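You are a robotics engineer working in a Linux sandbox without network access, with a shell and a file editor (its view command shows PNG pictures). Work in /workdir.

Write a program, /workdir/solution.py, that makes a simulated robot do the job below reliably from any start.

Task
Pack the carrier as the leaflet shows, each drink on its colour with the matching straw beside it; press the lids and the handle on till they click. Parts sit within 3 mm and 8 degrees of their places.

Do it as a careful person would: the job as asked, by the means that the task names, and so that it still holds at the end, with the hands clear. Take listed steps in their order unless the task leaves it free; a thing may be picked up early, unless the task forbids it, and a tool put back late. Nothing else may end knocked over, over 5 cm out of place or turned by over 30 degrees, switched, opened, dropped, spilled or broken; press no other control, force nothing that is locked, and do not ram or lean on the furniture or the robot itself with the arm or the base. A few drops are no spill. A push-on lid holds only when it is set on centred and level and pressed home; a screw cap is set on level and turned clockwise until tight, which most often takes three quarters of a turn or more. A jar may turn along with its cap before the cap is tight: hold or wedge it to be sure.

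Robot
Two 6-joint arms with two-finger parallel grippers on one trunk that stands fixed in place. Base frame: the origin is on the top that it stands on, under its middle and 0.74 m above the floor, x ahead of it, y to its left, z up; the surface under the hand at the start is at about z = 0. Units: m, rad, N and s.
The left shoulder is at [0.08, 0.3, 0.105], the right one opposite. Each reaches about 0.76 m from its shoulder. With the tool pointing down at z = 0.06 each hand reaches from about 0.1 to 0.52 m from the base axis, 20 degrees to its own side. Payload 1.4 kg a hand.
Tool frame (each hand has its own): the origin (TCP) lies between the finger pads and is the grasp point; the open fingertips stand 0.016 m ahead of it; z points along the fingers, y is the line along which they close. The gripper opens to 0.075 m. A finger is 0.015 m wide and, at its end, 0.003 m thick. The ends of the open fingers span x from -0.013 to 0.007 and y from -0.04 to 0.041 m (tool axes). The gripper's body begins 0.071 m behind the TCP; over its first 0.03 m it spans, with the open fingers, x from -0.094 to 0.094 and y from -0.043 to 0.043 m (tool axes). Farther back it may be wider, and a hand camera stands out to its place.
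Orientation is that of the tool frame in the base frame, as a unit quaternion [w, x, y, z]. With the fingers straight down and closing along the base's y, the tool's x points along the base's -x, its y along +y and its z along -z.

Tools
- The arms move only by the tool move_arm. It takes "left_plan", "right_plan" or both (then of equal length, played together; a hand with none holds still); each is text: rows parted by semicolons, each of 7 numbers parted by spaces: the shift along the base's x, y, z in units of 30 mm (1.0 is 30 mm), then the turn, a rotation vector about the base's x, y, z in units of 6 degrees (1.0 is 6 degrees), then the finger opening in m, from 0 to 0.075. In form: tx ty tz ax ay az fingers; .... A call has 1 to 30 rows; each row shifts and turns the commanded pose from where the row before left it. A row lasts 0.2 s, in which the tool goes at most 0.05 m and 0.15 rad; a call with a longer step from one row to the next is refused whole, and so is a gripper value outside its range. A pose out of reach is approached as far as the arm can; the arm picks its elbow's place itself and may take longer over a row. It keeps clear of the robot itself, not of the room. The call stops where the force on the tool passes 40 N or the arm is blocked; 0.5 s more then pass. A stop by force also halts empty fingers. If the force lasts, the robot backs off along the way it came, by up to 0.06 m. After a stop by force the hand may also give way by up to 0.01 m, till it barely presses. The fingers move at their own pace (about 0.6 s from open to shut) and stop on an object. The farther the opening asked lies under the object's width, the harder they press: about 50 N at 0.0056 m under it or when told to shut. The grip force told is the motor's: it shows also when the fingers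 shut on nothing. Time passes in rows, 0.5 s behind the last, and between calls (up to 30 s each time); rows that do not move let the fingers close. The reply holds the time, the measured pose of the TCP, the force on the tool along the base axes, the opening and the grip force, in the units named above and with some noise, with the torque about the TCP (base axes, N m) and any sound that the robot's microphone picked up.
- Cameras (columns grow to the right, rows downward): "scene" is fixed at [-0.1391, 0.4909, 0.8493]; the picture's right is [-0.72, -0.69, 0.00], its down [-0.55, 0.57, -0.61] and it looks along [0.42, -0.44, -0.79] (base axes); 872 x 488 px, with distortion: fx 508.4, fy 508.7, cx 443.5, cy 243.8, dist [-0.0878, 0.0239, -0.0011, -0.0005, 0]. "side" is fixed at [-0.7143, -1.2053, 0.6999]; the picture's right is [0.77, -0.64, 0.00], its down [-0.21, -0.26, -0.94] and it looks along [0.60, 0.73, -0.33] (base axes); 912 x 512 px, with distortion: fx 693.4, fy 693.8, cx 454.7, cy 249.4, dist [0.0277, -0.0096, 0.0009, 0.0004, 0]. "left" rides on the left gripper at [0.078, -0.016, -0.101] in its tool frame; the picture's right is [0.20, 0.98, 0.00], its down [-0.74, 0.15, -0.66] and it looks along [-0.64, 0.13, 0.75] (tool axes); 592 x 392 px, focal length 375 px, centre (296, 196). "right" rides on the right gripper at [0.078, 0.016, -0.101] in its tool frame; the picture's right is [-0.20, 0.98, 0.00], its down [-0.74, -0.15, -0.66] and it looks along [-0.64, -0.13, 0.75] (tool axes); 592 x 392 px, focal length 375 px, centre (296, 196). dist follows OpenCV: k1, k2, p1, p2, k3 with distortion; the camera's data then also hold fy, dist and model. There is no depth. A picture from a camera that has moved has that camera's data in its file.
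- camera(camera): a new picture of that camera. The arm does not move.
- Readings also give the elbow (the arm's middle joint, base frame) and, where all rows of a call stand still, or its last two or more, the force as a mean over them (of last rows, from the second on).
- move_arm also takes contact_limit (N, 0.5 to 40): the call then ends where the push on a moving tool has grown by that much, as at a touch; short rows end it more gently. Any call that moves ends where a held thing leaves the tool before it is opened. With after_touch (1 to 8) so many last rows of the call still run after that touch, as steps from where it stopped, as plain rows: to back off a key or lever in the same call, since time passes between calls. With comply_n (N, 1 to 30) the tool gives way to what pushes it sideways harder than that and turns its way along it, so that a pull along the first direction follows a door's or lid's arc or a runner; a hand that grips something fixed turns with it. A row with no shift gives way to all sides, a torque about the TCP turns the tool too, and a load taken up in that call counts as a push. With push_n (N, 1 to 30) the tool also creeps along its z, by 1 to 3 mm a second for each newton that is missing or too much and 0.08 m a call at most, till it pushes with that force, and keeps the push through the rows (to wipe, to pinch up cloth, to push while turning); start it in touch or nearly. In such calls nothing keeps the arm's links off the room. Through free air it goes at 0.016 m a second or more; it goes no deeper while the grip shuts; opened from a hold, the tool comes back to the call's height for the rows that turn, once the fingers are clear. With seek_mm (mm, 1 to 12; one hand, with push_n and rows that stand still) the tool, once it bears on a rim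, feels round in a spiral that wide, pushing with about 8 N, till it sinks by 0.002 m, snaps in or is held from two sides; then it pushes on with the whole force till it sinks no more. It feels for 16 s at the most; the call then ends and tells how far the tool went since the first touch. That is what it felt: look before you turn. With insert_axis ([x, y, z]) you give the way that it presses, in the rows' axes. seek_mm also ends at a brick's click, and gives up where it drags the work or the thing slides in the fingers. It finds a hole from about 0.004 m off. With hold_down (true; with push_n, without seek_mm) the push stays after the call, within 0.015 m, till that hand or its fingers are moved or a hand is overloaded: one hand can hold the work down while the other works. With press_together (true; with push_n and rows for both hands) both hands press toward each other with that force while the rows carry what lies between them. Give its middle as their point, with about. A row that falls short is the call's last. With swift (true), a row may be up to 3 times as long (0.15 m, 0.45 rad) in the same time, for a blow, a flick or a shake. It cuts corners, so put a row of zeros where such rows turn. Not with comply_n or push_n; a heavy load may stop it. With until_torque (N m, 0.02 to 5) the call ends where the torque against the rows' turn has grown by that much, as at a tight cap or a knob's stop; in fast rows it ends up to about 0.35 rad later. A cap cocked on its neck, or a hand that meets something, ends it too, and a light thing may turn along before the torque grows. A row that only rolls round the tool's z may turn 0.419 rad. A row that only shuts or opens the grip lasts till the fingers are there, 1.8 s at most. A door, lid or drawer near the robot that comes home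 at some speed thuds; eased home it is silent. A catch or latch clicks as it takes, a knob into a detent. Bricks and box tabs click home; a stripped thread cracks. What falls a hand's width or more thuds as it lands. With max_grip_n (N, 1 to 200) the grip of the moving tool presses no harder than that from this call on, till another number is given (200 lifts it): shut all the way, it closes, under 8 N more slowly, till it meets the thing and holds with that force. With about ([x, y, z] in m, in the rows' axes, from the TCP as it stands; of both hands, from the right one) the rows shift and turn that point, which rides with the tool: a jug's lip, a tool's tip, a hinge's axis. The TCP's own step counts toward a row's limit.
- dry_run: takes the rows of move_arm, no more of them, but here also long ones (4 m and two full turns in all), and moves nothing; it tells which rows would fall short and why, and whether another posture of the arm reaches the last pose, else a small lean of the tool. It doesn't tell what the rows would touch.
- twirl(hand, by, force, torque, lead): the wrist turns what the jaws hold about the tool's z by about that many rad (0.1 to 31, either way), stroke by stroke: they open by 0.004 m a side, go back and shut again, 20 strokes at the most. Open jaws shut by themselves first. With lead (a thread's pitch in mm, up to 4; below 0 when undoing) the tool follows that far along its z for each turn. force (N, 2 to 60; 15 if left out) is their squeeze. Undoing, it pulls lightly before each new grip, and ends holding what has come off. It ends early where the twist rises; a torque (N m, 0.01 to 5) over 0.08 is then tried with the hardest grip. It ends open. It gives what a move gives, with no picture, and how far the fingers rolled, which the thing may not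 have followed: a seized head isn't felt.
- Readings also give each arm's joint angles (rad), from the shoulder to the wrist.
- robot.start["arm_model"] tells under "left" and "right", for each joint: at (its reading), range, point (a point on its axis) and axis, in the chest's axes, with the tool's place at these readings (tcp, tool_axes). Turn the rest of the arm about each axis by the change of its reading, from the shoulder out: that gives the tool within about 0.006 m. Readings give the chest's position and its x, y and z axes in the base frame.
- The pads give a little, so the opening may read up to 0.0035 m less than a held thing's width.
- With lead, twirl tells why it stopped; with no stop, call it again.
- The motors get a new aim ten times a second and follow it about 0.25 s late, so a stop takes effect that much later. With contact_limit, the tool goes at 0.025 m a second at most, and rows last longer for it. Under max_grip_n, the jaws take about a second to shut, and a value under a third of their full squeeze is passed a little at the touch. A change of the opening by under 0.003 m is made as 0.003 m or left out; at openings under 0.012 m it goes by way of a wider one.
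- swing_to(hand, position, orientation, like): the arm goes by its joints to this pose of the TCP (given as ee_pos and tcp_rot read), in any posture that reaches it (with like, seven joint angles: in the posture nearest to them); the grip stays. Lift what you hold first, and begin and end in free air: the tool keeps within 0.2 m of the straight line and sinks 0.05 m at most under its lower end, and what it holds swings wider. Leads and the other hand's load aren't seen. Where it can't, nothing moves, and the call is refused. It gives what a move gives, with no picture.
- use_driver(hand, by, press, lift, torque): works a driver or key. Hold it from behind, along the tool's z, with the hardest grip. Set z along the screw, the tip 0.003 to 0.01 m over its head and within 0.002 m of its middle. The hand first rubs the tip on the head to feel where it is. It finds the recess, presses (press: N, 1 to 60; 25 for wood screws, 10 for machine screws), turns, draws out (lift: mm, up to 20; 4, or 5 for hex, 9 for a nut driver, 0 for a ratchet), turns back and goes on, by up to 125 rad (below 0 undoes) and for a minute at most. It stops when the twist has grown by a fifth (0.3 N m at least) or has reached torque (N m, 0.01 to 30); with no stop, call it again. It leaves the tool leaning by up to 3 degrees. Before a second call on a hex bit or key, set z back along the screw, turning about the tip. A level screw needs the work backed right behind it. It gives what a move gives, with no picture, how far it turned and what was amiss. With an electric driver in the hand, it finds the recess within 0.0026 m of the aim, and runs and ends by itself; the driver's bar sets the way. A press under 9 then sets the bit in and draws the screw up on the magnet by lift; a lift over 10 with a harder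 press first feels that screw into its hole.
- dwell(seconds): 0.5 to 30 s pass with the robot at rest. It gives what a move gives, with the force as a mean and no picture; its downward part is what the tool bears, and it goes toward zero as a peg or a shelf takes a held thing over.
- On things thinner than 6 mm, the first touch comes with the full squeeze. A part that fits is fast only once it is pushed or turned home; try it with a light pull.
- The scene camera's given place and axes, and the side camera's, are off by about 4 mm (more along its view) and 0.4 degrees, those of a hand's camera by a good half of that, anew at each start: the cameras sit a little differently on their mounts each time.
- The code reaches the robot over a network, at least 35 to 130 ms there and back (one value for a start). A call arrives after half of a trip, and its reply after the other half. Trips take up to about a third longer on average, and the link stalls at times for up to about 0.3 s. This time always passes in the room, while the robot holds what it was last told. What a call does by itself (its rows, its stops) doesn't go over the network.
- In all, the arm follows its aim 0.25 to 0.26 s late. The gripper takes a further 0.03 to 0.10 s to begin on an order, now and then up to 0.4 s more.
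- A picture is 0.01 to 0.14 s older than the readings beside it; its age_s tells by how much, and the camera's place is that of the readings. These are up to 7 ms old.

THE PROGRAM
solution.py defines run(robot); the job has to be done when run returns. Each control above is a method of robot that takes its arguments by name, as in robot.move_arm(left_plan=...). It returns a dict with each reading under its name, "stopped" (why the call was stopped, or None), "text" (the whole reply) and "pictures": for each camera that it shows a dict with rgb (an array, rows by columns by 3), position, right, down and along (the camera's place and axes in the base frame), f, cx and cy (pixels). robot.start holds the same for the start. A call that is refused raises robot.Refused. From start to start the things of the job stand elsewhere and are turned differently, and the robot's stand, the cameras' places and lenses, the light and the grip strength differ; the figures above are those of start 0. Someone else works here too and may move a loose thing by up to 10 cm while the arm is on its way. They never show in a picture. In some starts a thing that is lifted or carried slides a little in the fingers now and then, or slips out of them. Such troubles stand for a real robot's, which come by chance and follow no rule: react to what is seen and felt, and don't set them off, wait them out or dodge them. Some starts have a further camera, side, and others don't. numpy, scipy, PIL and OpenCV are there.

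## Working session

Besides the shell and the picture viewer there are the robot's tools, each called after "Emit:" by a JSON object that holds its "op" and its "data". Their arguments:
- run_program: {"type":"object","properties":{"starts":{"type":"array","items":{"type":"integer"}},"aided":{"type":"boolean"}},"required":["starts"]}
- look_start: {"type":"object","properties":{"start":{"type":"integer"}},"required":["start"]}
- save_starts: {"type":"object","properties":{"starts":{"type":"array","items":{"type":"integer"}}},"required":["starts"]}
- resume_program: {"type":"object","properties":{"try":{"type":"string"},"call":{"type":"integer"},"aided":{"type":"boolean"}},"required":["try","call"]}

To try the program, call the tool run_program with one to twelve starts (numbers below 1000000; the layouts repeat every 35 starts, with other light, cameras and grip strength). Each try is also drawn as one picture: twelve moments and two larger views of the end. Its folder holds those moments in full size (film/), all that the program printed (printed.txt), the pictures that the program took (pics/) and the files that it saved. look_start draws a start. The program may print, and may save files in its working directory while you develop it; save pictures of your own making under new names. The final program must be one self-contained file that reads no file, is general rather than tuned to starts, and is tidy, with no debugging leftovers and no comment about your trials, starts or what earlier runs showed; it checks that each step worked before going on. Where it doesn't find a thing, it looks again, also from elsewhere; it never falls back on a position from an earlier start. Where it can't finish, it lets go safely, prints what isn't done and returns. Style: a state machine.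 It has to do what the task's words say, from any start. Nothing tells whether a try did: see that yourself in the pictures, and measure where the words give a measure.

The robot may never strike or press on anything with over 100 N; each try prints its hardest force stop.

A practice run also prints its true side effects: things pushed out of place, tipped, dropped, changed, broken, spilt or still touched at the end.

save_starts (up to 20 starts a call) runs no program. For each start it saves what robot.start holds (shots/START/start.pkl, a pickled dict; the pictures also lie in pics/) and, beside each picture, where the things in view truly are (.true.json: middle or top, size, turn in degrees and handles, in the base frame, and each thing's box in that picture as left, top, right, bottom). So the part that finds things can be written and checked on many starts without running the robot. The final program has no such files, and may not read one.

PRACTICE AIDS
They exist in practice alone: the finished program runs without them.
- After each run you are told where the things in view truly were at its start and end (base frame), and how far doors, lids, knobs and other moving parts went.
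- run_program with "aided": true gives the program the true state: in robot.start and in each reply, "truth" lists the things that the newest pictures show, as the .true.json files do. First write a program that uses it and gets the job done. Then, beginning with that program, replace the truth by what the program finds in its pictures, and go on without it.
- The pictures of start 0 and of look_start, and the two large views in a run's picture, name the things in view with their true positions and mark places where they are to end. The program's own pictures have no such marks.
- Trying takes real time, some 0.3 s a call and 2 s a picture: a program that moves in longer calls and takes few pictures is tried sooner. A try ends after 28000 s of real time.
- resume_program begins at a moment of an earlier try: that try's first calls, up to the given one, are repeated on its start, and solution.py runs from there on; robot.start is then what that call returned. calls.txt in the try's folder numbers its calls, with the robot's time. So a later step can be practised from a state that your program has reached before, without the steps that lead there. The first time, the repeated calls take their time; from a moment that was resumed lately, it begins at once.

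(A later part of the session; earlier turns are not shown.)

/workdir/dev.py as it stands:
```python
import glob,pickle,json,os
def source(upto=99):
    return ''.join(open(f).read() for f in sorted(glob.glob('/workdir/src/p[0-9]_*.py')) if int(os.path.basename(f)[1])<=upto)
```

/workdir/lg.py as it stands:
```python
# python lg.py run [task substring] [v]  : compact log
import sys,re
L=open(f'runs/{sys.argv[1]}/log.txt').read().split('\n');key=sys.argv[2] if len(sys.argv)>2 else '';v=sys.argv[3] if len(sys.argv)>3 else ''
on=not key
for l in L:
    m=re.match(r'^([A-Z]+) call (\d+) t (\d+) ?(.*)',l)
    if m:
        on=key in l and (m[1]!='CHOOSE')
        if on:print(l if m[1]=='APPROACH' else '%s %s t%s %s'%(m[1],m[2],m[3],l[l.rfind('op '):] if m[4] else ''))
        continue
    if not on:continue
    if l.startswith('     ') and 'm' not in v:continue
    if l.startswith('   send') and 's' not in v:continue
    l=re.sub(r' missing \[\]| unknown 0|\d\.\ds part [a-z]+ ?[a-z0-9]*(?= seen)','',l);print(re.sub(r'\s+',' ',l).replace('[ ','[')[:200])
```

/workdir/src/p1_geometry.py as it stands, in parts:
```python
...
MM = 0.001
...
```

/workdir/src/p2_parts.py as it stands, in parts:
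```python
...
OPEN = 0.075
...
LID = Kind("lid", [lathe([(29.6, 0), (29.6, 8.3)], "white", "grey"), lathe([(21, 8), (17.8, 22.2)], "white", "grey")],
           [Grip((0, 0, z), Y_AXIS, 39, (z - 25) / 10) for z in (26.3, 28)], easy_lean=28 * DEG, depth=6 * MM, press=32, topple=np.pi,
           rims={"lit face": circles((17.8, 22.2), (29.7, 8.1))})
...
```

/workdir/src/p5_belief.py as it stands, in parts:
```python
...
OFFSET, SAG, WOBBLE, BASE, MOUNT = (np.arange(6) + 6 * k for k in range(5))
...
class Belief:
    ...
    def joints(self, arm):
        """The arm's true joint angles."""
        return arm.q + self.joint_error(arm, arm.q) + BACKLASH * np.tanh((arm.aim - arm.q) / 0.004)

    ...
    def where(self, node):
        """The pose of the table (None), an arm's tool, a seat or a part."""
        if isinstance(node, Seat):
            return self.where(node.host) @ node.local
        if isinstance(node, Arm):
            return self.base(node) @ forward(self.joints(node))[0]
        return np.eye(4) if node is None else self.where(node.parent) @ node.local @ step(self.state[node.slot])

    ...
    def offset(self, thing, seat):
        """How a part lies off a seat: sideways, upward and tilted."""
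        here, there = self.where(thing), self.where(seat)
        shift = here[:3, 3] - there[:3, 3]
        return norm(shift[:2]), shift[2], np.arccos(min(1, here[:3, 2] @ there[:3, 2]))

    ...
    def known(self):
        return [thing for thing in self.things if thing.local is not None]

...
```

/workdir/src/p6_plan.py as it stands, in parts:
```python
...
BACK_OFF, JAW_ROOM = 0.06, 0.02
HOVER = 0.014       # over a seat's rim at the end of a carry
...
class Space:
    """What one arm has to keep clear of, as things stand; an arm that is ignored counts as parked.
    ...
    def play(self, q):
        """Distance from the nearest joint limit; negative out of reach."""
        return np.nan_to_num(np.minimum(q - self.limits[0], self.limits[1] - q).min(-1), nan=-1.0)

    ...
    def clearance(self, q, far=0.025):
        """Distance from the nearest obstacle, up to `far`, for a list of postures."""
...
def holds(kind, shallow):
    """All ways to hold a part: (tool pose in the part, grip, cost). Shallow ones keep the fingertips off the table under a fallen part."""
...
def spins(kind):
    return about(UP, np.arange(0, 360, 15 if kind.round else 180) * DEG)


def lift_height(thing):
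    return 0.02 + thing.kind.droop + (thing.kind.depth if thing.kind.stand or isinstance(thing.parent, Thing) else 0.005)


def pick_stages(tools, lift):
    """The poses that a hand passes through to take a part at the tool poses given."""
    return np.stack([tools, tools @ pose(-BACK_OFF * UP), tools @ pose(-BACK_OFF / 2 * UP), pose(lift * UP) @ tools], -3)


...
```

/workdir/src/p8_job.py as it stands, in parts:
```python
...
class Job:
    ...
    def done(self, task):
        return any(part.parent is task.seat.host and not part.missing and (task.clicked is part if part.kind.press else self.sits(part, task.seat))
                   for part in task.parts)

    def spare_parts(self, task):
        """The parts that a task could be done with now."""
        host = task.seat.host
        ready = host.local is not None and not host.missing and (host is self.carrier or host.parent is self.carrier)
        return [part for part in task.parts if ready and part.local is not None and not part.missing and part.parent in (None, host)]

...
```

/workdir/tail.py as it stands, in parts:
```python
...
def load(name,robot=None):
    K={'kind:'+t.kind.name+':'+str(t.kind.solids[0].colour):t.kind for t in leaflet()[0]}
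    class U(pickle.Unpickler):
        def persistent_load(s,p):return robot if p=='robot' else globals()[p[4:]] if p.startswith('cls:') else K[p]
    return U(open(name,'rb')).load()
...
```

```bash
cd /workdir && cat > an51.py <<'EOF'
from rp import *
np.set_printoptions(precision=1,suppress=True,linewidth=200)
fs=sorted(glob.glob('runs/019_start40/st/*_CHOOSE.pkl'));print([os.path.basename(f)[:4] for f in fs])
j=load(fs[7])['job'];b=j.belief
for t in b.things:
    if t.kind is LID or t.kind.name=='drink':print(t.name,b.where(t)[:3,3]*1000,t.parent and t.parent.name,t.missing)
for a in j.arms:print(a.side,b.part(a,OFFSET)*1000,b.part(a,BASE)*1000,np.degrees(a.limits))
for task in j.tasks[4:8]:
    if j.done(task):continue
    part=min(j.spare_parts(task),key=lambda p:b.offset(p,task.seat)[0])
    print(task.name,b.where(task.seat)[:3,3]*1000,part.name)
    for arm in j.arms:
        for tool,grip,c in holds(LID,False):
            if grip is not LID.grips[0]:continue
            o=''
            for W,lift,room in((b.where(part),lift_height(part),JAW_ROOM),(b.where(task.seat),LID.depth+HOVER,JAW_ROOM/2)):
                sp=Space(b,arm,min(OPEN,grip.width*MM+room),ignore=[part,*b.arms]);T=pick_stages(W@spins(LID)@tool,lift);q=sp.joints(T);pl=sp.play(q).min(-1)
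                ok=pl>0.05;g=sp.clearance(q[ok].reshape(-1,6),0.016).reshape(ok.sum(),-1).min(1).max()*1000 if ok.any() else np.nan
                o+=' | play %.2f n %d gap %.1f'%(pl.max(),ok.sum(),g)
            print('  ',arm.side,'%.0f'%np.degrees(np.arctan2(-tool[2,0],-tool[2,2])),o)
EOF
OMP_NUM_THREADS=1 timeout 500 python an51.py
```

```text
['0057', '0085', '0111', '0139', '0165', '0195', '0223', '0247', '0273', '0306', '0345', '0379', '0431', '0475', '0491']
green drink [306.  148.1   7.6] carrier False
blue drink [300.3 233.3   7.6] carrier False
yellow drink [421.9 242.1   7.5] carrier False
pink drink [427.5 155.8   7.6] carrier False
lid 1 [370.1 -98.3   3.1] None False
lid 2 [427.2 155.9  86. ] pink drink False
lid 3 [421.5 242.2  85.8] yellow drink False
lid 4 [275.3 -97.3  11.7] None False
left [  2.5   8.7   1.1 -55.2 -33.7  25.9] [  0.1  -1.3  -1.    8.2 -23.9   0. ] [[-173.  -88.    2.  -88.  -88. -118.]
 [ 148.  118.  175.   88.   88.  118.]]
right [-10.8   7.1  -0.9  18.4   5.3 -50.4] [ 12.    1.7  -2.1  -1.8 -20.6   0. ] [[-148.  -88.    2.  -88.  -88. -118.]
 [ 173.  118.  175.   88.   88.  118.]]
lid of the green drink [305.7 148.4  86.1] lid 4
   left -98  | play 0.36 n 6 gap -110.1 | play -1.70 n 0 gap nan
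   left -75  | play -0.85 n 0 gap nan | play 0.22 n 2 gap 1.6
   left -68  | play -1.00 n 0 gap nan | play 0.35 n 2 gap 3.4
   left -60  | play -1.00 n 0 gap nan | play 0.34 n 3 gap 4.8
   left -53  | play -1.00 n 0 gap nan | play 0.32 n 3 gap 6.0
   left -45  | play -1.00 n 0 gap nan | play 0.28 n 4 gap 6.4
   left -38  | play -1.00 n 0 gap nan | play 0.24 n 4 gap 5.7
   left -30  | play -1.00 n 0 gap nan | play 0.21 n 4 gap 5.3
   left -22  | play -1.00 n 0 gap nan | play 0.17 n 4 gap 4.8
   left -15  | play -1.00 n 0 gap nan | play 0.12 n 4 gap 5.0
   left -7  | play -1.00 n 0 gap nan | play 0.05 n 1 gap 4.7
   left -0  | play -1.00 n 0 gap nan | play -0.02 n 0 gap nan
   left 7  | play -1.00 n 0 gap nan | play 0.09 n 6 gap 4.7
   left 15  | play -1.00 n 0 gap nan | play 0.23 n 9 gap 4.2
   left 22  | play -1.00 n 0 gap nan | play 0.37 n 10 gap 4.6
   left 30  | play -0.89 n 0 gap nan | play 0.50 n 10 gap 4.9
   left 38  | play -0.89 n 0 gap nan | play 0.64 n 9 gap 4.7
   left 45  | play -0.94 n 0 gap nan | play 0.70 n 9 gap 5.2
   left 53  | play -0.98 n 0 gap nan | play 0.64 n 9 gap 5.9
   left 60  | play -0.99 n 0 gap nan | play 0.57 n 8 gap 7.1
   left 68  | play -0.94 n 0 gap nan | play 0.42 n 8 gap 8.1
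   left 75  | play -0.87 n 0 gap nan | play 0.27 n 7 gap 9.4
   left 82  | play -0.79 n 0 gap nan | play 0.13 n 4 gap 10.6
   left 90  | play -0.28 n 0 gap nan | play -0.01 n 0 gap nan
   left 98  | play 0.11 n 1 gap -118.0 | play -1.00 n 0 gap nan
   right -98  | play 0.12 n 1 gap -110.2 | play -0.69 n 0 gap nan
   right -75  | play -1.00 n 0 gap nan | play -0.12 n 0 gap nan
   right -68  | play -1.00 n 0 gap nan | play 0.04 n 0 gap nan
   right -60  | play -1.00 n 0 gap nan | play 0.12 n 2 gap 4.6
   right -53  | play -1.00 n 0 gap nan | play 0.16 n 2 gap 6.0
   right -45  | play -1.00 n 0 gap nan | play 0.18 n 2 gap 6.4
   right -38  | play -1.00 n 0 gap nan | play 0.18 n 2 gap 5.7
   right -30  | play -1.60 n 0 gap nan | play 0.16 n 2 gap 5.3
   right -22  | play -1.61 n 0 gap nan | play -0.01 n 0 gap nan
   right -15  | play -1.62 n 0 gap nan | play -0.16 n 0 gap nan
   right -7  | play -1.62 n 0 gap nan | play -0.47 n 0 gap nan
   right -0  | play -1.62 n 0 gap nan | play -1.00 n 0 gap nan
   right 7  | play -1.62 n 0 gap nan | play -1.00 n 0 gap nan
   right 15  | play -1.62 n 0 gap nan | play -1.00 n 0 gap nan
   right 22  | play -1.62 n 0 gap nan | play 0.13 n 2 gap 4.5
   right 30  | play -1.61 n 0 gap nan | play 0.50 n 7 gap 4.2
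   right 38  | play -1.62 n 0 gap nan | play 0.78 n 8 gap 4.6
   right 45  | play -1.65 n 0 gap nan | play 1.03 n 9 gap 6.0
   right 53  | play -1.67 n 0 gap nan | play 1.23 n 9 gap 6.5
   right 60  | play -1.00 n 0 gap nan | play 1.05 n 9 gap 7.7
   right 68  | play -1.00 n 0 gap nan | play 0.87 n 9 gap 8.9
   right 75  | play -1.00 n 0 gap nan | play 0.78 n 9 gap 9.4
   right 82  | play -1.00 n 0 gap nan | play 0.71 n 9 gap 10.8
   right 90  | play 0.03 n 0 gap nan | play 0.40 n 7 gap -2.2
   right 98  | play 0.17 n 3 gap -118.4 | play -0.01 n 0 gap nan
lid of the blue drink [300.1 233.4  86.1] lid 4
   left -98  | play 0.36 n 6 gap -110.1 | play -2.26 n 0 gap nan
   left -75  | play -0.85 n 0 gap nan | play 0.11 n 2 gap 2.9
   left -68  | play -1.00 n 0 gap nan | play 0.19 n 2 gap 3.4
   left -60  | play -1.00 n 0 gap nan | play 0.20 n 3 gap 4.8
   left -53  | play -1.00 n 0 gap nan | play 0.20 n 3 gap 6.0
   left -45  | play -1.00 n 0 gap nan | play 0.20 n 4 gap 6.5
   left -38  | play -1.00 n 0 gap nan | play 0.19 n 4 gap 5.7
   left -30  | play -1.00 n 0 gap nan | play 0.17 n 3 gap 5.3
   left -22  | play -1.00 n 0 gap nan | play 0.14 n 3 gap 5.7
   left -15  | play -1.00 n 0 gap nan | play 0.09 n 2 gap 5.2
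   left -7  | play -1.00 n 0 gap nan | play 0.02 n 0 gap nan
   left -0  | play -1.00 n 0 gap nan | play -0.02 n 0 gap nan
   left 7  | play -1.00 n 0 gap nan | play 0.09 n 7 gap 5.1
   left 15  | play -1.00 n 0 gap nan | play 0.21 n 9 gap 5.0
   left 22  | play -1.00 n 0 gap nan | play 0.33 n 9 gap 4.6
   left 30  | play -0.89 n 0 gap nan | play 0.44 n 9 gap 4.9
   left 38  | play -0.89 n 0 gap nan | play 0.54 n 9 gap 4.7
   left 45  | play -0.94 n 0 gap nan | play 0.59 n 8 gap 5.2
   left 53  | play -0.98 n 0 gap nan | play 0.54 n 8 gap 5.9
   left 60  | play -0.99 n 0 gap nan | play 0.48 n 7 gap 7.1
   left 68  | play -0.94 n 0 gap nan | play 0.36 n 7 gap 8.1
   left 75  | play -0.87 n 0 gap nan | play 0.22 n 5 gap 9.4
   left 82  | play -0.79 n 0 gap nan | play 0.05 n 1 gap -24.6
   left 90  | play -0.28 n 0 gap nan | play -0.12 n 0 gap nan
   left 98  | play 0.11 n 1 gap -118.0 | play -1.00 n 0 gap nan
   right -98  | play 0.12 n 1 gap -110.2 | play -0.61 n 0 gap nan
   right -75  | play -1.00 n 0 gap nan | play -0.03 n 0 gap nan
   right -68  | play -1.00 n 0 gap nan | play 0.11 n 1 gap -32.9
   right -60  | play -1.00 n 0 gap nan | play 0.18 n 1 gap -35.1
   right -53  | play -1.00 n 0 gap nan | play -0.05 n 0 gap nan
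   right -45  | play -1.00 n 0 gap nan | play -0.02 n 0 gap nan
   right -38  | play -1.00 n 0 gap nan | play -0.09 n 0 gap nan
   right -30  | play -1.60 n 0 gap nan | play -0.31 n 0 gap nan
   right -22  | play -1.61 n 0 gap nan | play -0.38 n 0 gap nan
   right -15  | play -1.62 n 0 gap nan | play -1.00 n 0 gap nan
   right -7  | play -1.62 n 0 gap nan | play -1.00 n 0 gap nan
   right -0  | play -1.62 n 0 gap nan | play -1.00 n 0 gap nan
   right 7  | play -1.62 n 0 gap nan | play -1.00 n 0 gap nan
   right 15  | play -1.62 n 0 gap nan | play -1.00 n 0 gap nan
   right 22  | play -1.62 n 0 gap nan | play -1.00 n 0 gap nan
   right 30  | play -1.61 n 0 gap nan | play -1.00 n 0 gap nan
   right 38  | play -1.62 n 0 gap nan | play 0.48 n 2 gap 4.4
   right 45  | play -1.65 n 0 gap nan | play 0.89 n 5 gap 6.0
   right 53  | play -1.67 n 0 gap nan | play 1.18 n 7 gap 6.5
   right 60  | play -1.00 n 0 gap nan | play 1.31 n 8 gap 7.1
   right 68  | play -1.00 n 0 gap nan | play 1.15 n 8 gap 8.1
   right 75  | play -1.00 n 0 gap nan | play 1.03 n 9 gap 8.9
   right 82  | play -1.00 n 0 gap nan | play 0.81 n 9 gap 10.6
   right 90  | play 0.03 n 0 gap nan | play 0.54 n 8 gap -2.8
   right 98  | play 0.17 n 3 gap -118.4 | play 0.18 n 7 gap -24.8
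```

```bash
cd /workdir && grep -E "^  look|SHIFT" runs/019_start40/log.txt | head -32 | cut -c1-200; cat > an52.py <<'EOF'
from rp import *
np.set_printoptions(precision=1,suppress=True,linewidth=200)
for f in sorted(glob.glob('runs/019_start40/st/look0[0-3]*.pkl')):
    b=load(f)['job'].belief
    print(f[-7:-4],*['%s z%.0f s%d m%d'%(b.where(t)[:3,3]*1000,np.degrees(np.arccos(b.where(t)[2,2])),t.sightings,t.missing) for t in b.known() if t.kind is LID],sep=' | ')
EOF
OMP_NUM_THREADS=1 timeout 500 python an52.py
```

```text
  look 1 right 1.9s  missing [] unknown 13
  look 2 left 1.0s  missing [] unknown 13
  look 3 left 1.1s  missing [] unknown 9
  look 4 left 0.7s  missing [] unknown 8
  look 5 right 1.0s  missing [] unknown 5
  look 6 left 0.3s  missing [] unknown 5
  look 7 right 1.0s  missing [] unknown 4
  look 8 right 1.0s  missing [] unknown 3
  look 9 right 0.7s  missing [] unknown 2
  look 10 left 0.4s  missing [] unknown 2
  SHIFT blue drink table [-24.7 -24.8  -0.1] [0. 0. 0.]
  SHIFT pink drink table [-17.  -11.8  -0. ] [-0.1 -0.   0. ]
  look 11 left 0.8s  missing [] unknown 2
  look 12 left 1.2s  missing [] unknown 2
  look 13 right 0.5s  missing [] unknown 2
  look 14 left 1.2s  missing [] unknown 2
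  look 15 left 0.5s  missing [] unknown 2
  look 16 left 0.3s  missing [] unknown 1
  look 17 left 0.5s  missing [] unknown 0
  look 18 left 0.3s  missing [] unknown 0
  look 19 right 0.4s  missing [] unknown 0
  look 20 right 0.1s  missing [] unknown 0
  look 21 right 0.1s  missing [] unknown 0
  look 22 right 0.4s  missing [] unknown 0
  look 23 right 0.9s  missing [] unknown 0
  look 24 right 0.1s  missing [] unknown 0
  look 25 right 0.4s  missing [] unknown 0
  look 26 right 0.4s  missing [] unknown 0
  look 27 left 0.3s part pink drink seen 1 true [231. 453.  46.] tilt 0 yaw -89.0 err-vs-host [1.9 1.7 1. ] missing [] unknown 0
  look 28 left 0.3s part pink drink seen 1 true [231. 453.  46.] tilt 0 yaw -89.0 err-vs-host [2.1 1.8 0.9] missing [] unknown 0
  look 29 left 0.3s part pink drink seen 1 true [231. 453.  46.] tilt 0 yaw -89.0 err-vs-host [2.  1.8 0.8] missing [] unknown 0
  look 30 left 0.4s part pink drink seen 1 true [229. 452.  86.] tilt 1 yaw -89.0 err-vs-host [2.2 1.3 0.8] | off [ 165.5 -306.3   35.6] tilt 0.9 doubt [0.8 0.7 0.8] missing [] unknown 0
001
002
003
004
005
006
007
008 | [369.5 -97.8   3. ] z0 s1 m0
009 | [369.9 -97.5   3. ] z0 s1 m0
010 | [369.1 -98.2   3. ] z0 s2 m0 | [369.5 -10.4   3. ] z0 s1 m0
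011 | [369.2 -98.2   3. ] z0 s2 m0 | [369.6 -10.4   3. ] z0 s1 m0
012 | [369.1 -98.3   3. ] z0 s2 m0 | [369.5 -10.5   3. ] z0 s1 m0
013 | [369.2 -99.    3. ] z0 s2 m0 | [369.8 -11.2   3. ] z0 s1 m0
014 | [369.2 -99.    3. ] z0 s2 m0 | [369.8 -11.2   3. ] z0 s1 m0
015 | [369.5 -98.9   3. ] z0 s2 m0 | [370. -11.   3.] z0 s1 m0
016 | [369.3 -99.    3. ] z0 s2 m0 | [369.9 -11.1   3. ] z0 s1 m0
017 | [369.4 -98.7   3. ] z0 s2 m0 | [369.9 -10.9   3. ] z0 s1 m0 | [275.8  -9.9   2.9] z0 s1 m0
018 | [369.8 -98.6   3.1] z0 s3 m0 | [370.5 -10.6   3. ] z0 s2 m0 | [275.7  -9.6   2.7] z0 s2 m0 | [274.8 -97.7   3. ] z0 s1 m0
019 | [369.8 -98.6   3.1] z0 s3 m0 | [370.5 -10.6   3. ] z0 s2 m0 | [275.7  -9.6   2.6] z0 s2 m0 | [274.7 -97.7   3. ] z0 s1 m0
020 | [369.7 -98.7   3.1] z0 s4 m0 | [370.4 -10.8   3. ] z0 s3 m0 | [275.5  -9.8   2.7] z0 s3 m0 | [274.7 -97.9   3. ] z0 s1 m0
021 | [369.7 -98.7   3.1] z0 s4 m0 | [370.4 -10.8   3. ] z0 s3 m0 | [275.5  -9.8   2.7] z0 s3 m0 | [274.7 -97.9   3. ] z0 s1 m0
022 | [369.7 -98.7   3.1] z0 s4 m0 | [370.4 -10.8   3. ] z0 s3 m0 | [275.5  -9.8   2.7] z0 s3 m0 | [274.7 -97.9   3. ] z0 s1 m0
023 | [369.8 -98.7   3.1] z0 s4 m0 | [370.5 -10.7   3. ] z0 s3 m0 | [275.6  -9.8   2.7] z0 s3 m0 | [274.8 -97.9   3. ] z0 s1 m0
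024 | [369.9 -98.6   3.2] z0 s5 m0 | [370.6 -10.6   3.1] z0 s3 m0 | [275.6  -9.6   2.8] z0 s4 m0 | [272.8 -97.6  21. ] z174 s1 m0
025 | [369.9 -98.6   3.1] z0 s5 m0 | [370.5 -10.7   3.1] z0 s3 m0 | [275.6  -9.7   2.8] z0 s4 m0 | [272.8 -97.6  20.9] z174 s1 m0
026 | [369.7 -98.8   3.2] z0 s5 m0 | [370.4 -10.8   3.1] z0 s3 m0 | [275.5  -9.8   2.7] z0 s5 m0 | [272.8 -97.7  20.9] z174 s1 m0
027 | [369.7 -98.8   3.3] z0 s6 m0 | [370.5 -10.8   3.2] z0 s4 m0 | [275.6  -9.8   2.7] z0 s5 m0 | [274.5 -97.8  16.8] z174 s2 m0
028 | [369.7 -98.7   3.2] z0 s6 m0 | [370.5 -10.8   3.2] z0 s4 m0 | [275.6  -9.7   2.7] z0 s5 m0 | [274.5 -97.7  16.7] z174 s2 m0
029 | [369.6 -98.9   3.2] z0 s6 m0 | [370.4 -10.9   3.2] z0 s4 m0 | [275.5  -9.8   2.7] z0 s5 m0 | [274.3 -97.8  16.7] z174 s2 m0
030 | [369.6 -98.8   3.2] z0 s6 m0 | [370.4 -10.8   3.2] z0 s4 m0 | [275.5  -9.7   2.7] z0 s5 m0 | [274.4 -97.8  16.7] z174 s2 m0
031 | [369.7 -98.6   3.2] z0 s6 m0 | [370.5 -10.7   3.2] z0 s4 m0 | [275.6  -9.6   2.7] z0 s5 m0 | [274.5 -97.7  16.7] z174 s2 m0
032 | [369.9 -98.6   3.2] z0 s6 m0 | [370.7 -10.6   3.1] z0 s5 m0 | [275.7  -9.6   2.7] z0 s5 m0 | [274.6 -97.6  16.7] z174 s2 m0
033 | [370.  -98.5   3.1] z0 s6 m0 | [370.7 -10.4   3. ] z0 s6 m0 | [275.7  -9.5   2.6] z0 s5 m0 | [274.7 -97.6  16.6] z174 s2 m0
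034 | [370.1 -98.4   3.1] z0 s6 m0 | [370.8 -10.3   3. ] z0 s6 m0 | [275.8  -9.4   2.6] z0 s5 m0 | [274.8 -97.5  16.6] z174 s2 m0
035 | [370.1 -98.4   3.1] z0 s6 m0 | [370.8 -10.3   3. ] z0 s7 m0 | [275.8  -9.4   2.6] z0 s5 m0 | [274.8 -97.5  16.6] z174 s2 m0
036 | [370.1 -98.3   3.1] z0 s6 m0 | [370.8 -10.3   3. ] z0 s7 m0 | [275.8  -9.4   2.6] z0 s5 m0 | [274.8 -97.5  16.6] z174 s2 m0
037 | [370.1 -98.3   3.1] z0 s6 m0 | [370.8 -10.3   3. ] z0 s7 m0 | [275.8  -9.4   2.6] z0 s5 m0 | [274.8 -97.5  16.6] z174 s2 m0
038 | [370.1 -98.3   3.1] z0 s6 m0 | [370.8 -10.2   3. ] z0 s7 m0 | [275.8  -9.3   2.6] z0 s5 m0 | [274.9 -97.4  16.6] z174 s2 m0
039 | [370.1 -98.3   3.1] z0 s6 m0 | [370.8 -10.2   3. ] z0 s7 m0 | [275.8  -9.3   2.6] z0 s5 m0 | [274.8 -97.4  16.6] z174 s2 m0
```

```bash
cd /workdir && cat src/p3_vision*
```

```text
# ---------------------------------------------------------------- matching outlines in a picture

# hue range in degrees, least saturation, least brightness relative to the picture's greys
SHADES = {"teal": (165, 200, 0.22, 0.15), "green": (90, 155, 0.22, 0.25), "blue": (198, 235, 0.25, 0.3),
          "pink": (290, 340, 0.17, 0.5), "yellow": (33, 66, 0.25, 0.5), "orange": (20, 46, 0.33, 0.4), "brown": (8, 36, 0.5, 0.2)}
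PROFILE_STEP = 0.5
PICTURE_NOISE, SHAPE_NOISE = spread(0.2, 0.08), spread(0.3, 0.6)


def ramp(value, edge, width):
    return np.clip((value - edge) / width + 0.5, 0, 1)


class View:
    """A hand camera's picture with its colour cast taken out."""

    def __init__(self, picture):
        rgb = np.asarray(picture["rgb"], np.float32)
        self.focal = picture["f"]
        self.centre = np.array([picture["cx"], picture["cy"]]) - 0.5
        self.size = np.array(rgb.shape[1::-1])
        pixels = cv2.blur(rgb, (5, 5))[::4, ::4].reshape(-1, 3) + 1
        tint = pixels / pixels.mean(1, keepdims=True)
        cast = np.ones(3, np.float32)
        for tolerance in (0.25, 0.12, 0.08):
            greys = (np.abs(tint / cast - 1).max(1) < tolerance) & (pixels.max(1) < 245)
            if greys.sum() > 200:
                cast = np.median(tint[greys], axis=0)
        self.rgb = rgb / cast
        self.level = np.clip(np.percentile(pixels[greys].mean(1), 75) if greys.any() else 140, 90, 170)
        self.hue, self.saturation, value = cv2.split(cv2.cvtColor(cv2.GaussianBlur(self.rgb, (0, 0), 0.8) / 255, cv2.COLOR_RGB2HSV))
        self.brightness = value * 255 / self.level
        self.masks = {}

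    def mask(self, colour):
        """How well each pixel fits a colour, from 0 to 1."""
        if colour not in self.masks:
            if colour == "grey":
                fit = 1 - ramp(self.saturation, 0.3, 0.1)
            elif colour == "smooth":
                fit = 1 - ramp(cv2.medianBlur(np.abs(self.brightness - cv2.medianBlur(self.brightness, 5)), 5), 0.016, 0.012)
            elif colour == "white":
                fit = (1 - ramp(self.saturation, 0.19, 0.08)) * ramp(self.brightness, 1.05, 0.25) * self.mask("smooth")
            elif colour == "any":       # deep shade and glare hide a colour
                fit = 0.8 * np.maximum(1 - ramp(self.brightness, 0.5, 0.2), ramp(self.brightness, 1.2, 0.2) * self.mask("smooth"))
            else:
                low, high, saturation, brightness = SHADES[colour]
                fit = (ramp(self.hue, low, 8) * (1 - ramp(self.hue, high, 8)) * ramp(self.saturation, saturation, 0.1)
                       * ramp(self.brightness, brightness, 0.2))
            self.masks[colour] = fit.astype(np.float32)
        return self.masks[colour]

    def project(self, points):
        return points[..., :2] / np.maximum(points[..., 2:], 0.005) * self.focal + self.centre

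    def shows(self, points, border=3):
        pixels = self.project(points)
        return (points[..., 2] > 0.03) & ((pixels > border) & (pixels < self.size - 1 - border)).all(-1)

    @staticmethod
    def sample(image, pixels):
        pixels = pixels.astype(np.float32)
        return cv2.remap(image, pixels[..., 0], pixels[..., 1], cv2.INTER_LINEAR, borderMode=cv2.BORDER_REPLICATE)


def hidden(points, bodies, grow=1.5 * MM, reach=1.0, eye=np.zeros(3)):
    """Which points the bodies, given as (solid, pose), hide from the eye."""
    result = np.zeros(len(points), bool)
    ways = unit(points - eye)
    for solid, where in bodies:
        middle = where[:3, :3] @ solid.middle + where[:3, 3] - eye
        near = ~result & (middle @ middle - (ways @ middle).clip(0) ** 2 < (solid.radius + abs(grow)) ** 2)
        if near.any():
            axes, origin = where[:3, :3], where[:3, 3]
            result[near] = solid.crossed((eye - origin) @ axes, (points[near] - origin) @ axes, grow, reach)
    return result


def silhouette(view, solid, where):
    """Points about 4 pixels apart on a solid's outline, and the outward normals in the picture."""
    corners = apply(where, solid.corners)
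    if corners[:, 2].min() < 0.01:
        return np.zeros((0, 3)), np.zeros((0, 2))
    pixels = view.project(corners)
    order = cv2.convexHull(pixels.astype(np.float32), returnPoints=False)[:, 0]
    order = np.r_[order, order[0]]
    sides = np.diff(pixels[order], axis=0)
    run = np.r_[0, norm(sides, axis=1).cumsum()]
    at = np.arange(2, run[-1], 4.0)
    depths = 1 / np.interp(at, run, 1 / corners[order, 2])
    rays = np.stack([np.interp(at, run, c) for c in (corners[order] / corners[order, 2:]).T], 1)
    return rays * depths[:, None], unit(sides)[np.searchsorted(run, at) - 1] @ [[0, -1], [1, 0]]


@dataclass
class Outline:
    """A part's visible edge points in the camera's frame, each with the colour inside it or another of the looks below."""
    points: np.ndarray
    normals: np.ndarray
    colours: np.ndarray


def outline(view, solids, rims, where, others):
    parts = []
    for solid in solids:
        if solid.look:
            points, normals = silhouette(view, solid, where)
            alike = [(s, where) for s in solids if s is not solid and s.colour == solid.colour]
            unlike = [(s, where) for s in solids if s.colour != solid.colour]
            keep = ~hidden(points, alike, 0.5 * MM, 10.0) & ~hidden(points, unlike, 0.0)
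            parts.append((points[keep], normals[keep], np.full(keep.sum(), solid.look)))
    for look, (points, outward) in rims.items():
        along = view.project(apply(where, points + np.cross(outward, UP) * 0.1 * MM))
        points = apply(where, points)
        turned_away = (outward @ where[:3, :3].T * unit(points)).sum(1)
        if look in ("richer", "paler"):
            keep = turned_away < -0.3
        else:
            keep = ~hidden(points, [(s, where) for s in solids], -0.8 * MM) & (points @ where[:3, 2] < -0.2 * norm(points, axis=1))
            keep &= turned_away > (0.05 if look in SHADES else -1)
        parts.append((points[keep], (unit(along - view.project(points)) @ [[0, -1], [1, 0]])[keep], np.full(keep.sum(), look)))
    points, normals, colours = (np.concatenate(column) for column in zip(*parts))
    keep = view.shows(points)
    keep[keep] = ~hidden(points[keep], others)
    return Outline(points[keep], normals[keep], colours[keep])


def edge_profiles(view, edge, reach):
    """For each edge point, how much the picture looks like that edge at each offset along its normal."""
    offsets = np.arange(-reach - 6, reach + 6.1, PROFILE_STEP)
    line = view.project(edge.points)[:, None] + offsets[:, None] * edge.normals[:, None]
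    across = edge.normals[:, None] @ [[0, 1], [-1, 0]]
    rgb = sum(view.sample(view.rgb, line + shift * across) for shift in (-1.3, 0, 1.3)) / 3
    slope = norm(gaussian_filter1d(rgb, 1.4, axis=1, order=1), axis=2) / PROFILE_STEP / view.level
    result = np.zeros_like(slope)
    for colour in np.unique(edge.colours):
        rows = edge.colours == colour
        if colour == "rim":
            crest = (-gaussian_filter1d(np.log(rgb[rows].mean(2) + 15), 2, axis=1, order=2)).clip(0)
            result[rows] = crest / (crest + 0.015) * maximum_filter1d(view.sample(view.mask("teal"), line[rows]), 15, axis=1)
        elif colour == "plain":
            result[rows] = slope[rows] / (slope[rows] + 0.05)
        elif colour in ("richer", "paler"):
            chroma = np.ptp(rgb[rows], axis=2) / (rgb[rows].max(2) + 15)
            change = (gaussian_filter1d(chroma, 1.6, axis=1, order=1) * (1 if colour == "richer" else -1)).clip(0) / PROFILE_STEP
            result[rows] = change / (change + 0.04)
        elif colour == "lit face":
            fall = (-gaussian_filter1d(rgb[rows].mean(2), 1.4, axis=1, order=1)).clip(0) / PROFILE_STEP / view.level
            result[rows] = fall / (fall + 0.05) * ramp(np.roll(rgb[rows].max(2), 4, 1) / view.level, 0.85, 0.3)
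        else:
            fit = view.sample(view.mask(colour), line[rows])
            inside = np.roll(maximum_filter1d(np.maximum(fit, view.sample(view.mask("any"), line[rows])), 7, axis=1), 7, 1)
            outside = np.roll(fit, -6, 1)
            weight = inside * (1 - (0 if colour == "grey" else 0.75) * outside)
            result[rows] = slope[rows] / (slope[rows] + 0.12) * gaussian_filter1d(maximum_filter1d(weight, 7, axis=1), 1, axis=1)
    result[~((line > 1) & (line < view.size - 2)).all(-1)] = 0
    return result[:, 12:-12]


def edge_rates(view, edge, where):
    """How many pixels each edge point moves along its normal for a twist of the part in its own frame."""
    points, normals = edge.points, edge.normals
    shift = np.c_[normals, -(normals * points[:, :2]).sum(1) / points[:, 2]] * view.focal / points[:, 2:]
    return np.c_[shift @ where[:3, :3], np.cross(points - where[:3, 3], shift) @ where[:3, :3]]


def peaks(profiles, expected, window):
    """Offset and strength of the best edge near each expected offset."""
    reach = (profiles.shape[1] - 1) / 2 * PROFILE_STEP
    offsets = np.arange(profiles.shape[1]) * PROFILE_STEP - reach
    middle = profiles[:, 1:-1]
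    tops = middle * (middle >= profiles[:, :-2]) * (middle > profiles[:, 2:])
    score = tops * np.exp(-0.5 * ((offsets[1:-1] - expected[:, None]) / window) ** 2)
    rows, best = np.arange(len(profiles)), score.argmax(1) + 1
    before, top, after = (profiles[rows, best + k] for k in (-1, 0, 1))
    shift = (0.5 * (before - after) / np.minimum(before - 2 * top + after, -1e-6)).clip(-0.5, 0.5)
    return offsets[best] + shift * PROFILE_STEP, tops[rows, best - 1]


def best_guess(profiles, rates, start):
    """Annealed random search for the deviation, in standard deviations, that puts most points on edges."""
    rows = np.arange(0, len(rates), len(rates) // 200 + 1)
    middle = profiles[:, 1:-1]
    tops = (middle * (middle >= profiles[:, :-2]) * (middle > profiles[:, 2:]))[rows]
    typical = norm(rates[rows], axis=1).mean()
    guesses = start[None] * 0
    for scale in (1.2, 0.5, 0.25, 0.12, 0.06):
        guesses = np.vstack([guesses, guesses[RANDOM.integers(len(guesses), size=900)] + scale * RANDOM.normal(size=(900, 6))])
        blur = max(0.8, 0.15 * scale * typical) / PROFILE_STEP
        table = gaussian_filter1d(maximum_filter1d(tops, int(blur) * 2 + 1, axis=1), blur, axis=1)
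        columns = np.rint((guesses - start) @ rates[rows].T / PROFILE_STEP + (tops.shape[1] - 1) / 2).astype(int)
        hits = table[np.arange(len(rows)), columns.clip(0, tops.shape[1] - 1)] * ((columns >= 0) & (columns < tops.shape[1]))
        score = hits.mean(1) * min(len(rates), 80) - 0.5 * (guesses ** 2).sum(1)
        guesses = guesses[np.argsort(-score)[:25]]
    return guesses[0]


@dataclass
class Match:
    """A part's pose in the camera's frame, and what the edges alone say about a twist from that pose."""
    where: np.ndarray
    information: np.ndarray
    pull: np.ndarray
    count: int
    support: float

    @property
    def merit(self):
        """How many more points lie on edges than would in clutter."""
        return self.count * (self.support - 0.6)


def match(view, solids, rims, expected, covariance, others, rough=False):
    """Fits a part's outline to the picture, starting from its expected pose. None if too little shows.
    A rough outline is trusted less, above all for its distance."""
    values, vectors = np.linalg.eigh(covariance)
    root = vectors * np.sqrt(values.clip(0))
    deviation = np.zeros(6)
    for stage in range(4):
        where = expected @ step(root @ deviation)
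        edge = outline(view, solids, rims, where, others)
        if len(edge.points) < 20:
            return None
        rates = edge_rates(view, edge, where)
        scaled = rates @ root
        unsure = np.percentile(norm(scaled, axis=1), 80)
        reach = int(np.clip((3 * unsure + 3, unsure + 3, 4, 4)[stage], 4, 60))
        profiles = edge_profiles(view, edge, reach)
        start = deviation
        if stage == 0 and unsure > 1:
            deviation = best_guess(profiles, scaled, start)
        design = np.c_[scaled, 0.35 * (edge.colours != "rim")]
        estimate = np.r_[deviation, 0]
        for window in ((5, 3), (4, 2.5), (2, 1.5), (1.5, 1.2))[stage]:
            offsets, strengths = peaks(profiles, design @ estimate - scaled @ start, window)
            for _ in range(3):
                misses = offsets - design @ estimate + scaled @ start
                weights = ramp(strengths, 0.3, 0.3) / (1 + (misses / (0.6 * window)) ** 2) ** 2
                weights /= max(0.36, 0.008 * weights.sum())
                normal = design.T @ (design * weights[:, None])
                estimate = np.linalg.solve(normal + np.eye(7), design.T @ (weights * (offsets + scaled @ start)))
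        deviation = estimate[:6]
    design = np.c_[rates, design[:, 6]]
    normal, pull = design.T @ (design * weights[:, None]), design.T @ (weights * offsets)
    share = normal[:6, 6] / (normal[6, 6] + 1)
    information, pull = normal[:6, :6] - np.outer(share, normal[6, :6]), pull[:6] - share * pull[6]
    middle = edge.points.mean(0)
    sight_line = np.r_[middle @ where[:3, :3], 0, 0, 0]
    to_part = adjoint(pose(apply(inverse(where), middle[None])[0]))
    noise = to_part @ (PICTURE_NOISE + rough * SHAPE_NOISE) @ to_part.T + rough * 0.012 ** 2 * np.outer(sight_line, sight_line)
    soften = inverse(np.eye(6) + information @ noise)
    return Match(where, soften @ information, soften @ pull, len(offsets), float(np.mean((strengths > 0.3) & (np.abs(misses) < 1.5))))


def convincing(view, kind, found, others):
    """Whether a match is good enough for a part whose place is in doubt: edges nearly all round, and its colours inside."""
    fits = []
    for solid in kind.solids:
        if solid.colour:
            points = apply(found.where, solid.middle + 0.8 * (solid.skin - solid.middle))
            points = points[view.shows(points)]
            points = points[~hidden(points, others)]
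            if len(points):
                fits += list(view.sample(view.mask(solid.colour), view.project(points)[None])[0])
    return found.support > 0.8 and (sum(fits) + 1.5) / (len(fits) + 3) > 0.3


def colour_score(view, kind, poses, taken):
    """For poses in the camera's frame: how far the part's colours fill its outline, and stop at it."""
    def read(colour, points):
        pixels = view.project(points)
        known = view.shows(points) & (view.sample(taken, pixels) < 0.5)
        return np.where(known, view.sample(view.mask(colour), pixels), 0.25)

    inside, outside = [], []
    for solid in kind.solids:
        if solid.colour:
            skin = solid.skin[RANDOM.permutation(len(solid.skin))[:40]]
            inside.append(read(solid.colour, apply(poses, solid.middle + 0.8 * (skin - solid.middle))).mean(1))
            outward = solid.normals[(skin @ solid.normals.T - solid.offsets).argmax(1)]
            halo = apply(poses, skin + 7 * MM * outward)
            sideways = np.abs((unit(halo) * (outward @ poses[:, :3, :3].swapaxes(1, 2))).sum(-1)) < 0.45
            outside.append((read(solid.colour, halo) * sideways).sum(1) / (sideways.sum(1) + 1))
    inside += [read(colour, apply(poses, points)).mean(1) for colour, points in kind.marks.items()]
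    return np.mean(inside, 0) - 0.6 * outside[0]


def likely_poses(view, camera, kind, rest, taken):
    """The few poses on the table, all resting in the way given, that the part's colours suggest."""
    anchor = kind.solids[0]
    rows, columns = np.nonzero((view.mask(anchor.colour) * (1 - taken))[::4, ::4] > 0.5)
    rays = np.c_[(np.c_[columns, rows] * 4 - view.centre) / view.focal, np.ones(len(rows))] @ camera[:3, :3].T
    rays = rays[unit(rays)[:, 2] < -0.15]
    middle = apply(rest, anchor.middle[None])[0]
    places = camera[:3, 3] + rays * (middle[2] - camera[2, 3]) / rays[:, 2:]
    places = places[(places[:, 0] > 0.03) & (places[:, 0] < 0.56) & (np.abs(places[:, 1]) < 0.85)] * [1, 1, 0]
    spins = np.zeros(1) if kind.round and rest[2, 2] ** 2 > 0.9 else np.arange(0, 180 if not kind.marks and rest[2, 2] > 0.9 else 360, 8) * DEG
    places = places[thinned(places, (3 if len(spins) == 1 else 9 if kind.marks else 6) * MM)]
    poses = (pose(places)[:, None] @ about(UP, spins) @ pose(-middle * [1, 1, 0]) @ rest).reshape(-1, 4, 4)
    if not len(poses):
        return []
    scores = np.concatenate([colour_score(view, kind, inverse(camera) @ poses[k:k + 5000], taken) for k in range(0, len(poses), 5000)])
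    best = []
    while len(best) < 4 and scores.max() > 0.3:
        best.append(poses[scores.argmax()])
        scores[norm(apply(poses, anchor.corners[::16]) - apply(best[-1], anchor.corners[::16]), axis=2).max(1) < 0.025] = 0
    return best
```

```bash
cd /workdir && python lg.py 019_start47 "blue straw" | head -90
```

```text
APPROACH call 431 t 662 blue straw right lean 45 grip (0, 0, 115)  op 23.1
 look 121 right seen 1 true [472. -43. 78.] tilt 0 yaw -91.0 err-vs-host [-0.4 2.9 0.5]
 look 122 right seen 1 true [472. -43. 78.] tilt 0 yaw -91.0 err-vs-host [-0.4 2.8 0.5]
GRASP 439 t680 op 32.1
 look 123 right seen 1 true [472. -43. 78.] tilt 0 yaw -91.0 err-vs-host [-0.3 2.8 0.5]
 settle 5 steps [4. -1.8 1.9] [0. -0.4 -0.4] -> [-0.6 -0.9 -0.9] [0.2 0.6 0.3] 1.0
LIFT 446 t686 op 11.1
 look 124 right seen 1 true [471. -42. 132.] tilt 0 yaw -90.0 err-vs-host [1.1 1.1 0.9] | off [-239.1 316.4 49.7] tilt 0.3 doubt [2.1 1.2 0.8]
CARRY 448 t689 op 11.1
ALIGN 451 t698 op 11.1
 look 125 right seen 1 true [211. 255. 129.] tilt 0 yaw -41.0 err-vs-host [-0.2 -0.5 -0.4] | off [0.1 3.4 45.4] tilt 1.0 doubt [1.9 1. 0.6]
 look 126 right seen 1 true [211. 255. 119.] tilt 1 yaw -41.0 err-vs-host [-0.6 -1.8 0.6] | off [0.4 3.6 36.4] tilt 0.2 doubt [1.8 0.9 0.6]
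 settle 12 steps [0.2 4.4 3.9] [0.9 -0.3 -0.1] -> [-0.9 0.8 0.2] [0.6 0.3 -0.8] 1.5
INSERT 466 t710 op 11.1
 look 127 right seen 1 true [213. 260. 118.] tilt 1 yaw -40.0 err-vs-host [-0.8 -1.5 -0.5] | off [-2.4 -1.2 34.3] tilt 0.6 doubt [1.7 0.8 0.5]
WITHDRAW 468 t712 op 11.1
ALIGN 469 t715 op 11.1
 look 128 right seen 1 true [213. 261. 132.] tilt 1 yaw -40.0 err-vs-host [-0.7 -2.2 0. ] | off [-2.3 -1. 48.8] tilt 0.8 doubt [1.6 0.8 0.4]
 look 129 right seen 1 true [213. 257. 121.] tilt 2 yaw -41.0 err-vs-host [-0.5 -2.5 1. ] | off [-2.3 2.2 38.8] tilt 0.3 doubt [1.5 0.7 0.4]
 settle 3 steps [-2.4 2.8 1.5] [0.6 0.1 0.2] -> [0.5 -0.4 0.5] [-0. -0.7 0.9] 1.0
INSERT 475 t720 op 11.1
 look 130 right seen 1 true [213. 262. 118.] tilt 3 yaw -42.0 err-vs-host [-1.2 -1.9 -0.2] | off [-1.6 -4.5 34.6] tilt 0.9 doubt [1.4 0.7 0.4]
WITHDRAW 477 t722 op 11.1
ALIGN 478 t724 op 11.1
 look 131 right seen 1 true [213. 263. 129.] tilt 3 yaw -42.0 err-vs-host [0.1 -2.8 0.5] | off [-2.5 -4.3 46.3] tilt 0.7 doubt [1.3 0.7 0.3]
 look 132 right seen 1 true [212. 258. 122.] tilt 3 yaw -42.0 err-vs-host [-0.9 -3.2 0.9] | off [-0.2 1.3 39.7] tilt 0.5 doubt [1.3 0.7 0.4]
 settle 2 steps [-0.4 1.2 0.6] [0.2 -0.5 0.5] -> [0.7 -0.3 1. ] [0.1 -0.5 0.5] 1.1
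INSERT 483 t729 op 11.1
 look 133 right seen 1 true [213. 261. 118.] tilt 3 yaw -41.0 err-vs-host [-1.6 -2.7 0. ] | off [-1. -2.2 34.8] tilt 0.4 doubt [1.2 0.6 0.3]
WITHDRAW 485 t731 op 11.1
ALIGN 486 t733 op 11.1
 look 134 right seen 1 true [213. 262. 130.] tilt 3 yaw -41.0 err-vs-host [-0.7 -3.3 1.2] | off [-1.8 -2.6 48. ] tilt 0.5 doubt [1.2 0.6 0.3]
 look 135 right seen 1 true [212. 259. 122.] tilt 3 yaw -41.0 err-vs-host [-0.8 -3.7 1.3] | off [-0.2 0.9 40.1] tilt 0.5 doubt [1.2 0.6 0.3]
 settle 4 steps [-0.9 1.1 0.2] [0.3 -0.5 0.5] -> [0.3 0.5 0.7] [0.3 -0.4 0.2] 0.8
INSERT 493 t739 op 11.1
 look 136 right seen 1 true [213. 262. 118.] tilt 3 yaw -41.0 err-vs-host [-1.5 -3.5 0.1] | off [-1.5 -2.2 34.9] tilt 0.4 doubt [1.1 0.6 0.3]
WITHDRAW 495 t741 op 11.1
SETBACK the part doesn't go in
RECOVER 496 t743 op 11.1
SURVEY 498 t746 op 11.1
CARRY 498 t746 op 11.1
ALIGN 499 t747 op 11.1
 look 137 right seen 1 true [212. 259. 128.] tilt 2 yaw -41.0 err-vs-host [-0. -3.8 1.1] | off [-1. 2.1 45.9] tilt 0.6 doubt [1.1 0.6 0.3]
 look 138 right seen 1 true [212. 259. 123.] tilt 3 yaw -41.0 err-vs-host [-0.7 -3.8 0.1] | off [-0.8 0.8 39.9] tilt 0.5 doubt [1.1 0.6 0.3]
 settle 2 steps [-0.8 1.4 0.4] [0.2 -0.2 0.2] -> [0.3 0.3 1. ] [0. -0.3 0.3] 0.6
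INSERT 504 t751 op 11.1
 look 139 right seen 1 true [213. 262. 118.] tilt 3 yaw -41.0 err-vs-host [-0.9 -3.6 -0. ] | off [-2. -2.3 34.8] tilt 0.5 doubt [1.1 0.5 0.3]
WITHDRAW 506 t753 op 11.1
ALIGN 507 t756 op 11.1
 look 140 right seen 1 true [214. 262. 134.] tilt 3 yaw -41.0 err-vs-host [-0.9 -2.7 0.4] | off [-3.1 -3.1 51.2] tilt 0.5 doubt [1. 0.5 0.3]
 look 141 right seen 1 true [214. 258. 120.] tilt 3 yaw -42.0 err-vs-host [-1.3 -3.6 1.2] | off [-2.3 2.2 38. ] tilt 0.2 doubt [1. 0.5 0.3]
 settle 4 steps [-2.4 2.7 2.3] [0.5 -0.1 0.5] -> [0.4 0.8 0.1] [-0. -0.5 1. ] 1.2
INSERT 514 t762 op 11.1
 look 142 right seen 1 true [213. 261. 118.] tilt 3 yaw -42.0 err-vs-host [-1. -3.5 0.2] | off [-1.6 -1.4 35. ] tilt 0.5 doubt [1. 0.5 0.3]
WITHDRAW 516 t764 op 11.1
ALIGN 517 t766 op 11.1
 look 143 right seen 1 true [214. 262. 127.] tilt 3 yaw -42.0 err-vs-host [-1.4 -3.6 1.3] | off [-2.2 -2.1 45.1] tilt 0.4 doubt [1. 0.5 0.3]
 look 144 right seen 1 true [213. 259. 122.] tilt 3 yaw -41.0 err-vs-host [-0.6 -4.1 1.1] | off [-2.3 1.3 39.9] tilt 0.6 doubt [1. 0.5 0.3]
 settle 4 steps [-3.6 2. 0.4] [0.2 0.1 0.2] -> [0.6 0.5 0.8] [0.1 0.1 -1.6] 1.0
INSERT 524 t772 op 11.1
 look 145 right seen 1 true [211. 262. 118.] tilt 3 yaw -39.0 err-vs-host [-1.2 -3.2 0.1] | off [-0.4 -2.7 34.9] tilt 0.7 doubt [0.9 0.5 0.3]
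WITHDRAW 526 t774 op 11.1
ALIGN 527 t776 op 11.1
 look 146 right seen 1 true [211. 262. 132.] tilt 3 yaw -39.0 err-vs-host [-0.4 -3.2 1.3] | off [-1. -2.7 50.1] tilt 0.6 doubt [0.9 0.5 0.3]
 look 147 right seen 1 true [212. 258. 122.] tilt 3 yaw -41.0 err-vs-host [-0.3 -3. 0.7] | off [-1.7 1.4 39.5] tilt 0.4 doubt [0.9 0.5 0.3]
 settle 3 steps [-2.1 2.7 0.8] [0.5 0.2 -0.3] -> [0.6 0.4 -0.5] [-0.2 -0.6 0.8] 1.1
INSERT 533 t781 op 11.1
 look 148 right seen 1 true [213. 262. 118.] tilt 3 yaw -42.0 err-vs-host [-1.9 -3. 0.3] | off [-0.7 -3.4 35.1] tilt 0.8 doubt [0.9 0.5 0.3]
WITHDRAW 535 t784 op 11.1
SETBACK the part doesn't go in
RECOVER 536 t786 op 11.1
SURVEY 538 t788 op 11.1
CARRY 538 t788 op 11.1
ALIGN 539 t789 op 11.1
 look 149 right seen 1 true [212. 258. 130.] tilt 2 yaw -41.0 err-vs-host [-1.2 -3.2 1.4] | off [0.1 2.1 48.2] tilt 0.3 doubt [0.9 0.5 0.3]
 look 150 right seen 1 true [213. 259. 122.] tilt 3 yaw -41.0 err-vs-host [-1.3 -2.8 1.1] | off [-1.5 -0.1 39.9] tilt 0.5 doubt [0.9 0.5 0.3]
 settle 1 steps [-1.4 0.5 0.4] [0.2 -0. 0.1] -> [0.2 0.1 0.6] [0. -0.1 0. ] 0.4
INSERT 543 t793 op 11.1
 look 151 right seen 1 true [213. 261. 118.] tilt 3 yaw -41.0 err-vs-host [-2. -2.6 0.1] | off [-0.9 -2.3 34.9] tilt 0.5 doubt [0.9 0.5 0.3]
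WITHDRAW 545 t795 op 11.1
ALIGN 546 t797 op 11.1
 look 152 right seen 1 true [213. 263. 128.] tilt 3 yaw -41.0 err-vs-host [-0.9 -3.8 0.1] | off [-1.6 -2.9 44.9] tilt 0.4 doubt [0.9 0.5 0.3]
 look 153 right seen 1 true [213. 259. 123.] tilt 3 yaw -41.0 err-vs-host [-1.3 -3. 0.2] | off [-1.4 -0. 40. ] tilt 0.6 doubt [0.8 0.5 0.3]
 settle 4 steps [-1.3 0.5 0.3] [0.1 -0.1 0.3] -> [0.3 -0.4 0.2] [-0.2 -0.1 0.1] 0.7
INSERT 553 t803 op 11.1
 look 154 right seen 1 true [212. 262. 118.] tilt 3 yaw -41.0 err-vs-host [-0.8 -3. -0. ] | off [-1. -3.2 34.8] tilt 0.6 doubt [0.8 0.5 0.3]
WITHDRAW 555 t805 op 11.1
ALIGN 556 t807 op 11.1
 look 155 right seen 1 true [213. 263. 125.] tilt 2 yaw -41.0 err-vs-host [-0.6 -3.2 1.4] | off [-2. -3.4 43.2] tilt 0.3 doubt [0.8 0.5 0.3]
 look 156 right seen 1 true [212. 260. 122.] tilt 3 yaw -41.0 err-vs-host [-0.8 -3.2 0.9] | off [-0.5 -1. 39.7] tilt 0.6 doubt [0.8 0.5 0.3]Exception ignored on flushing sys.stdout:
BrokenPipeError: [Errno 32] Broken pipe
```

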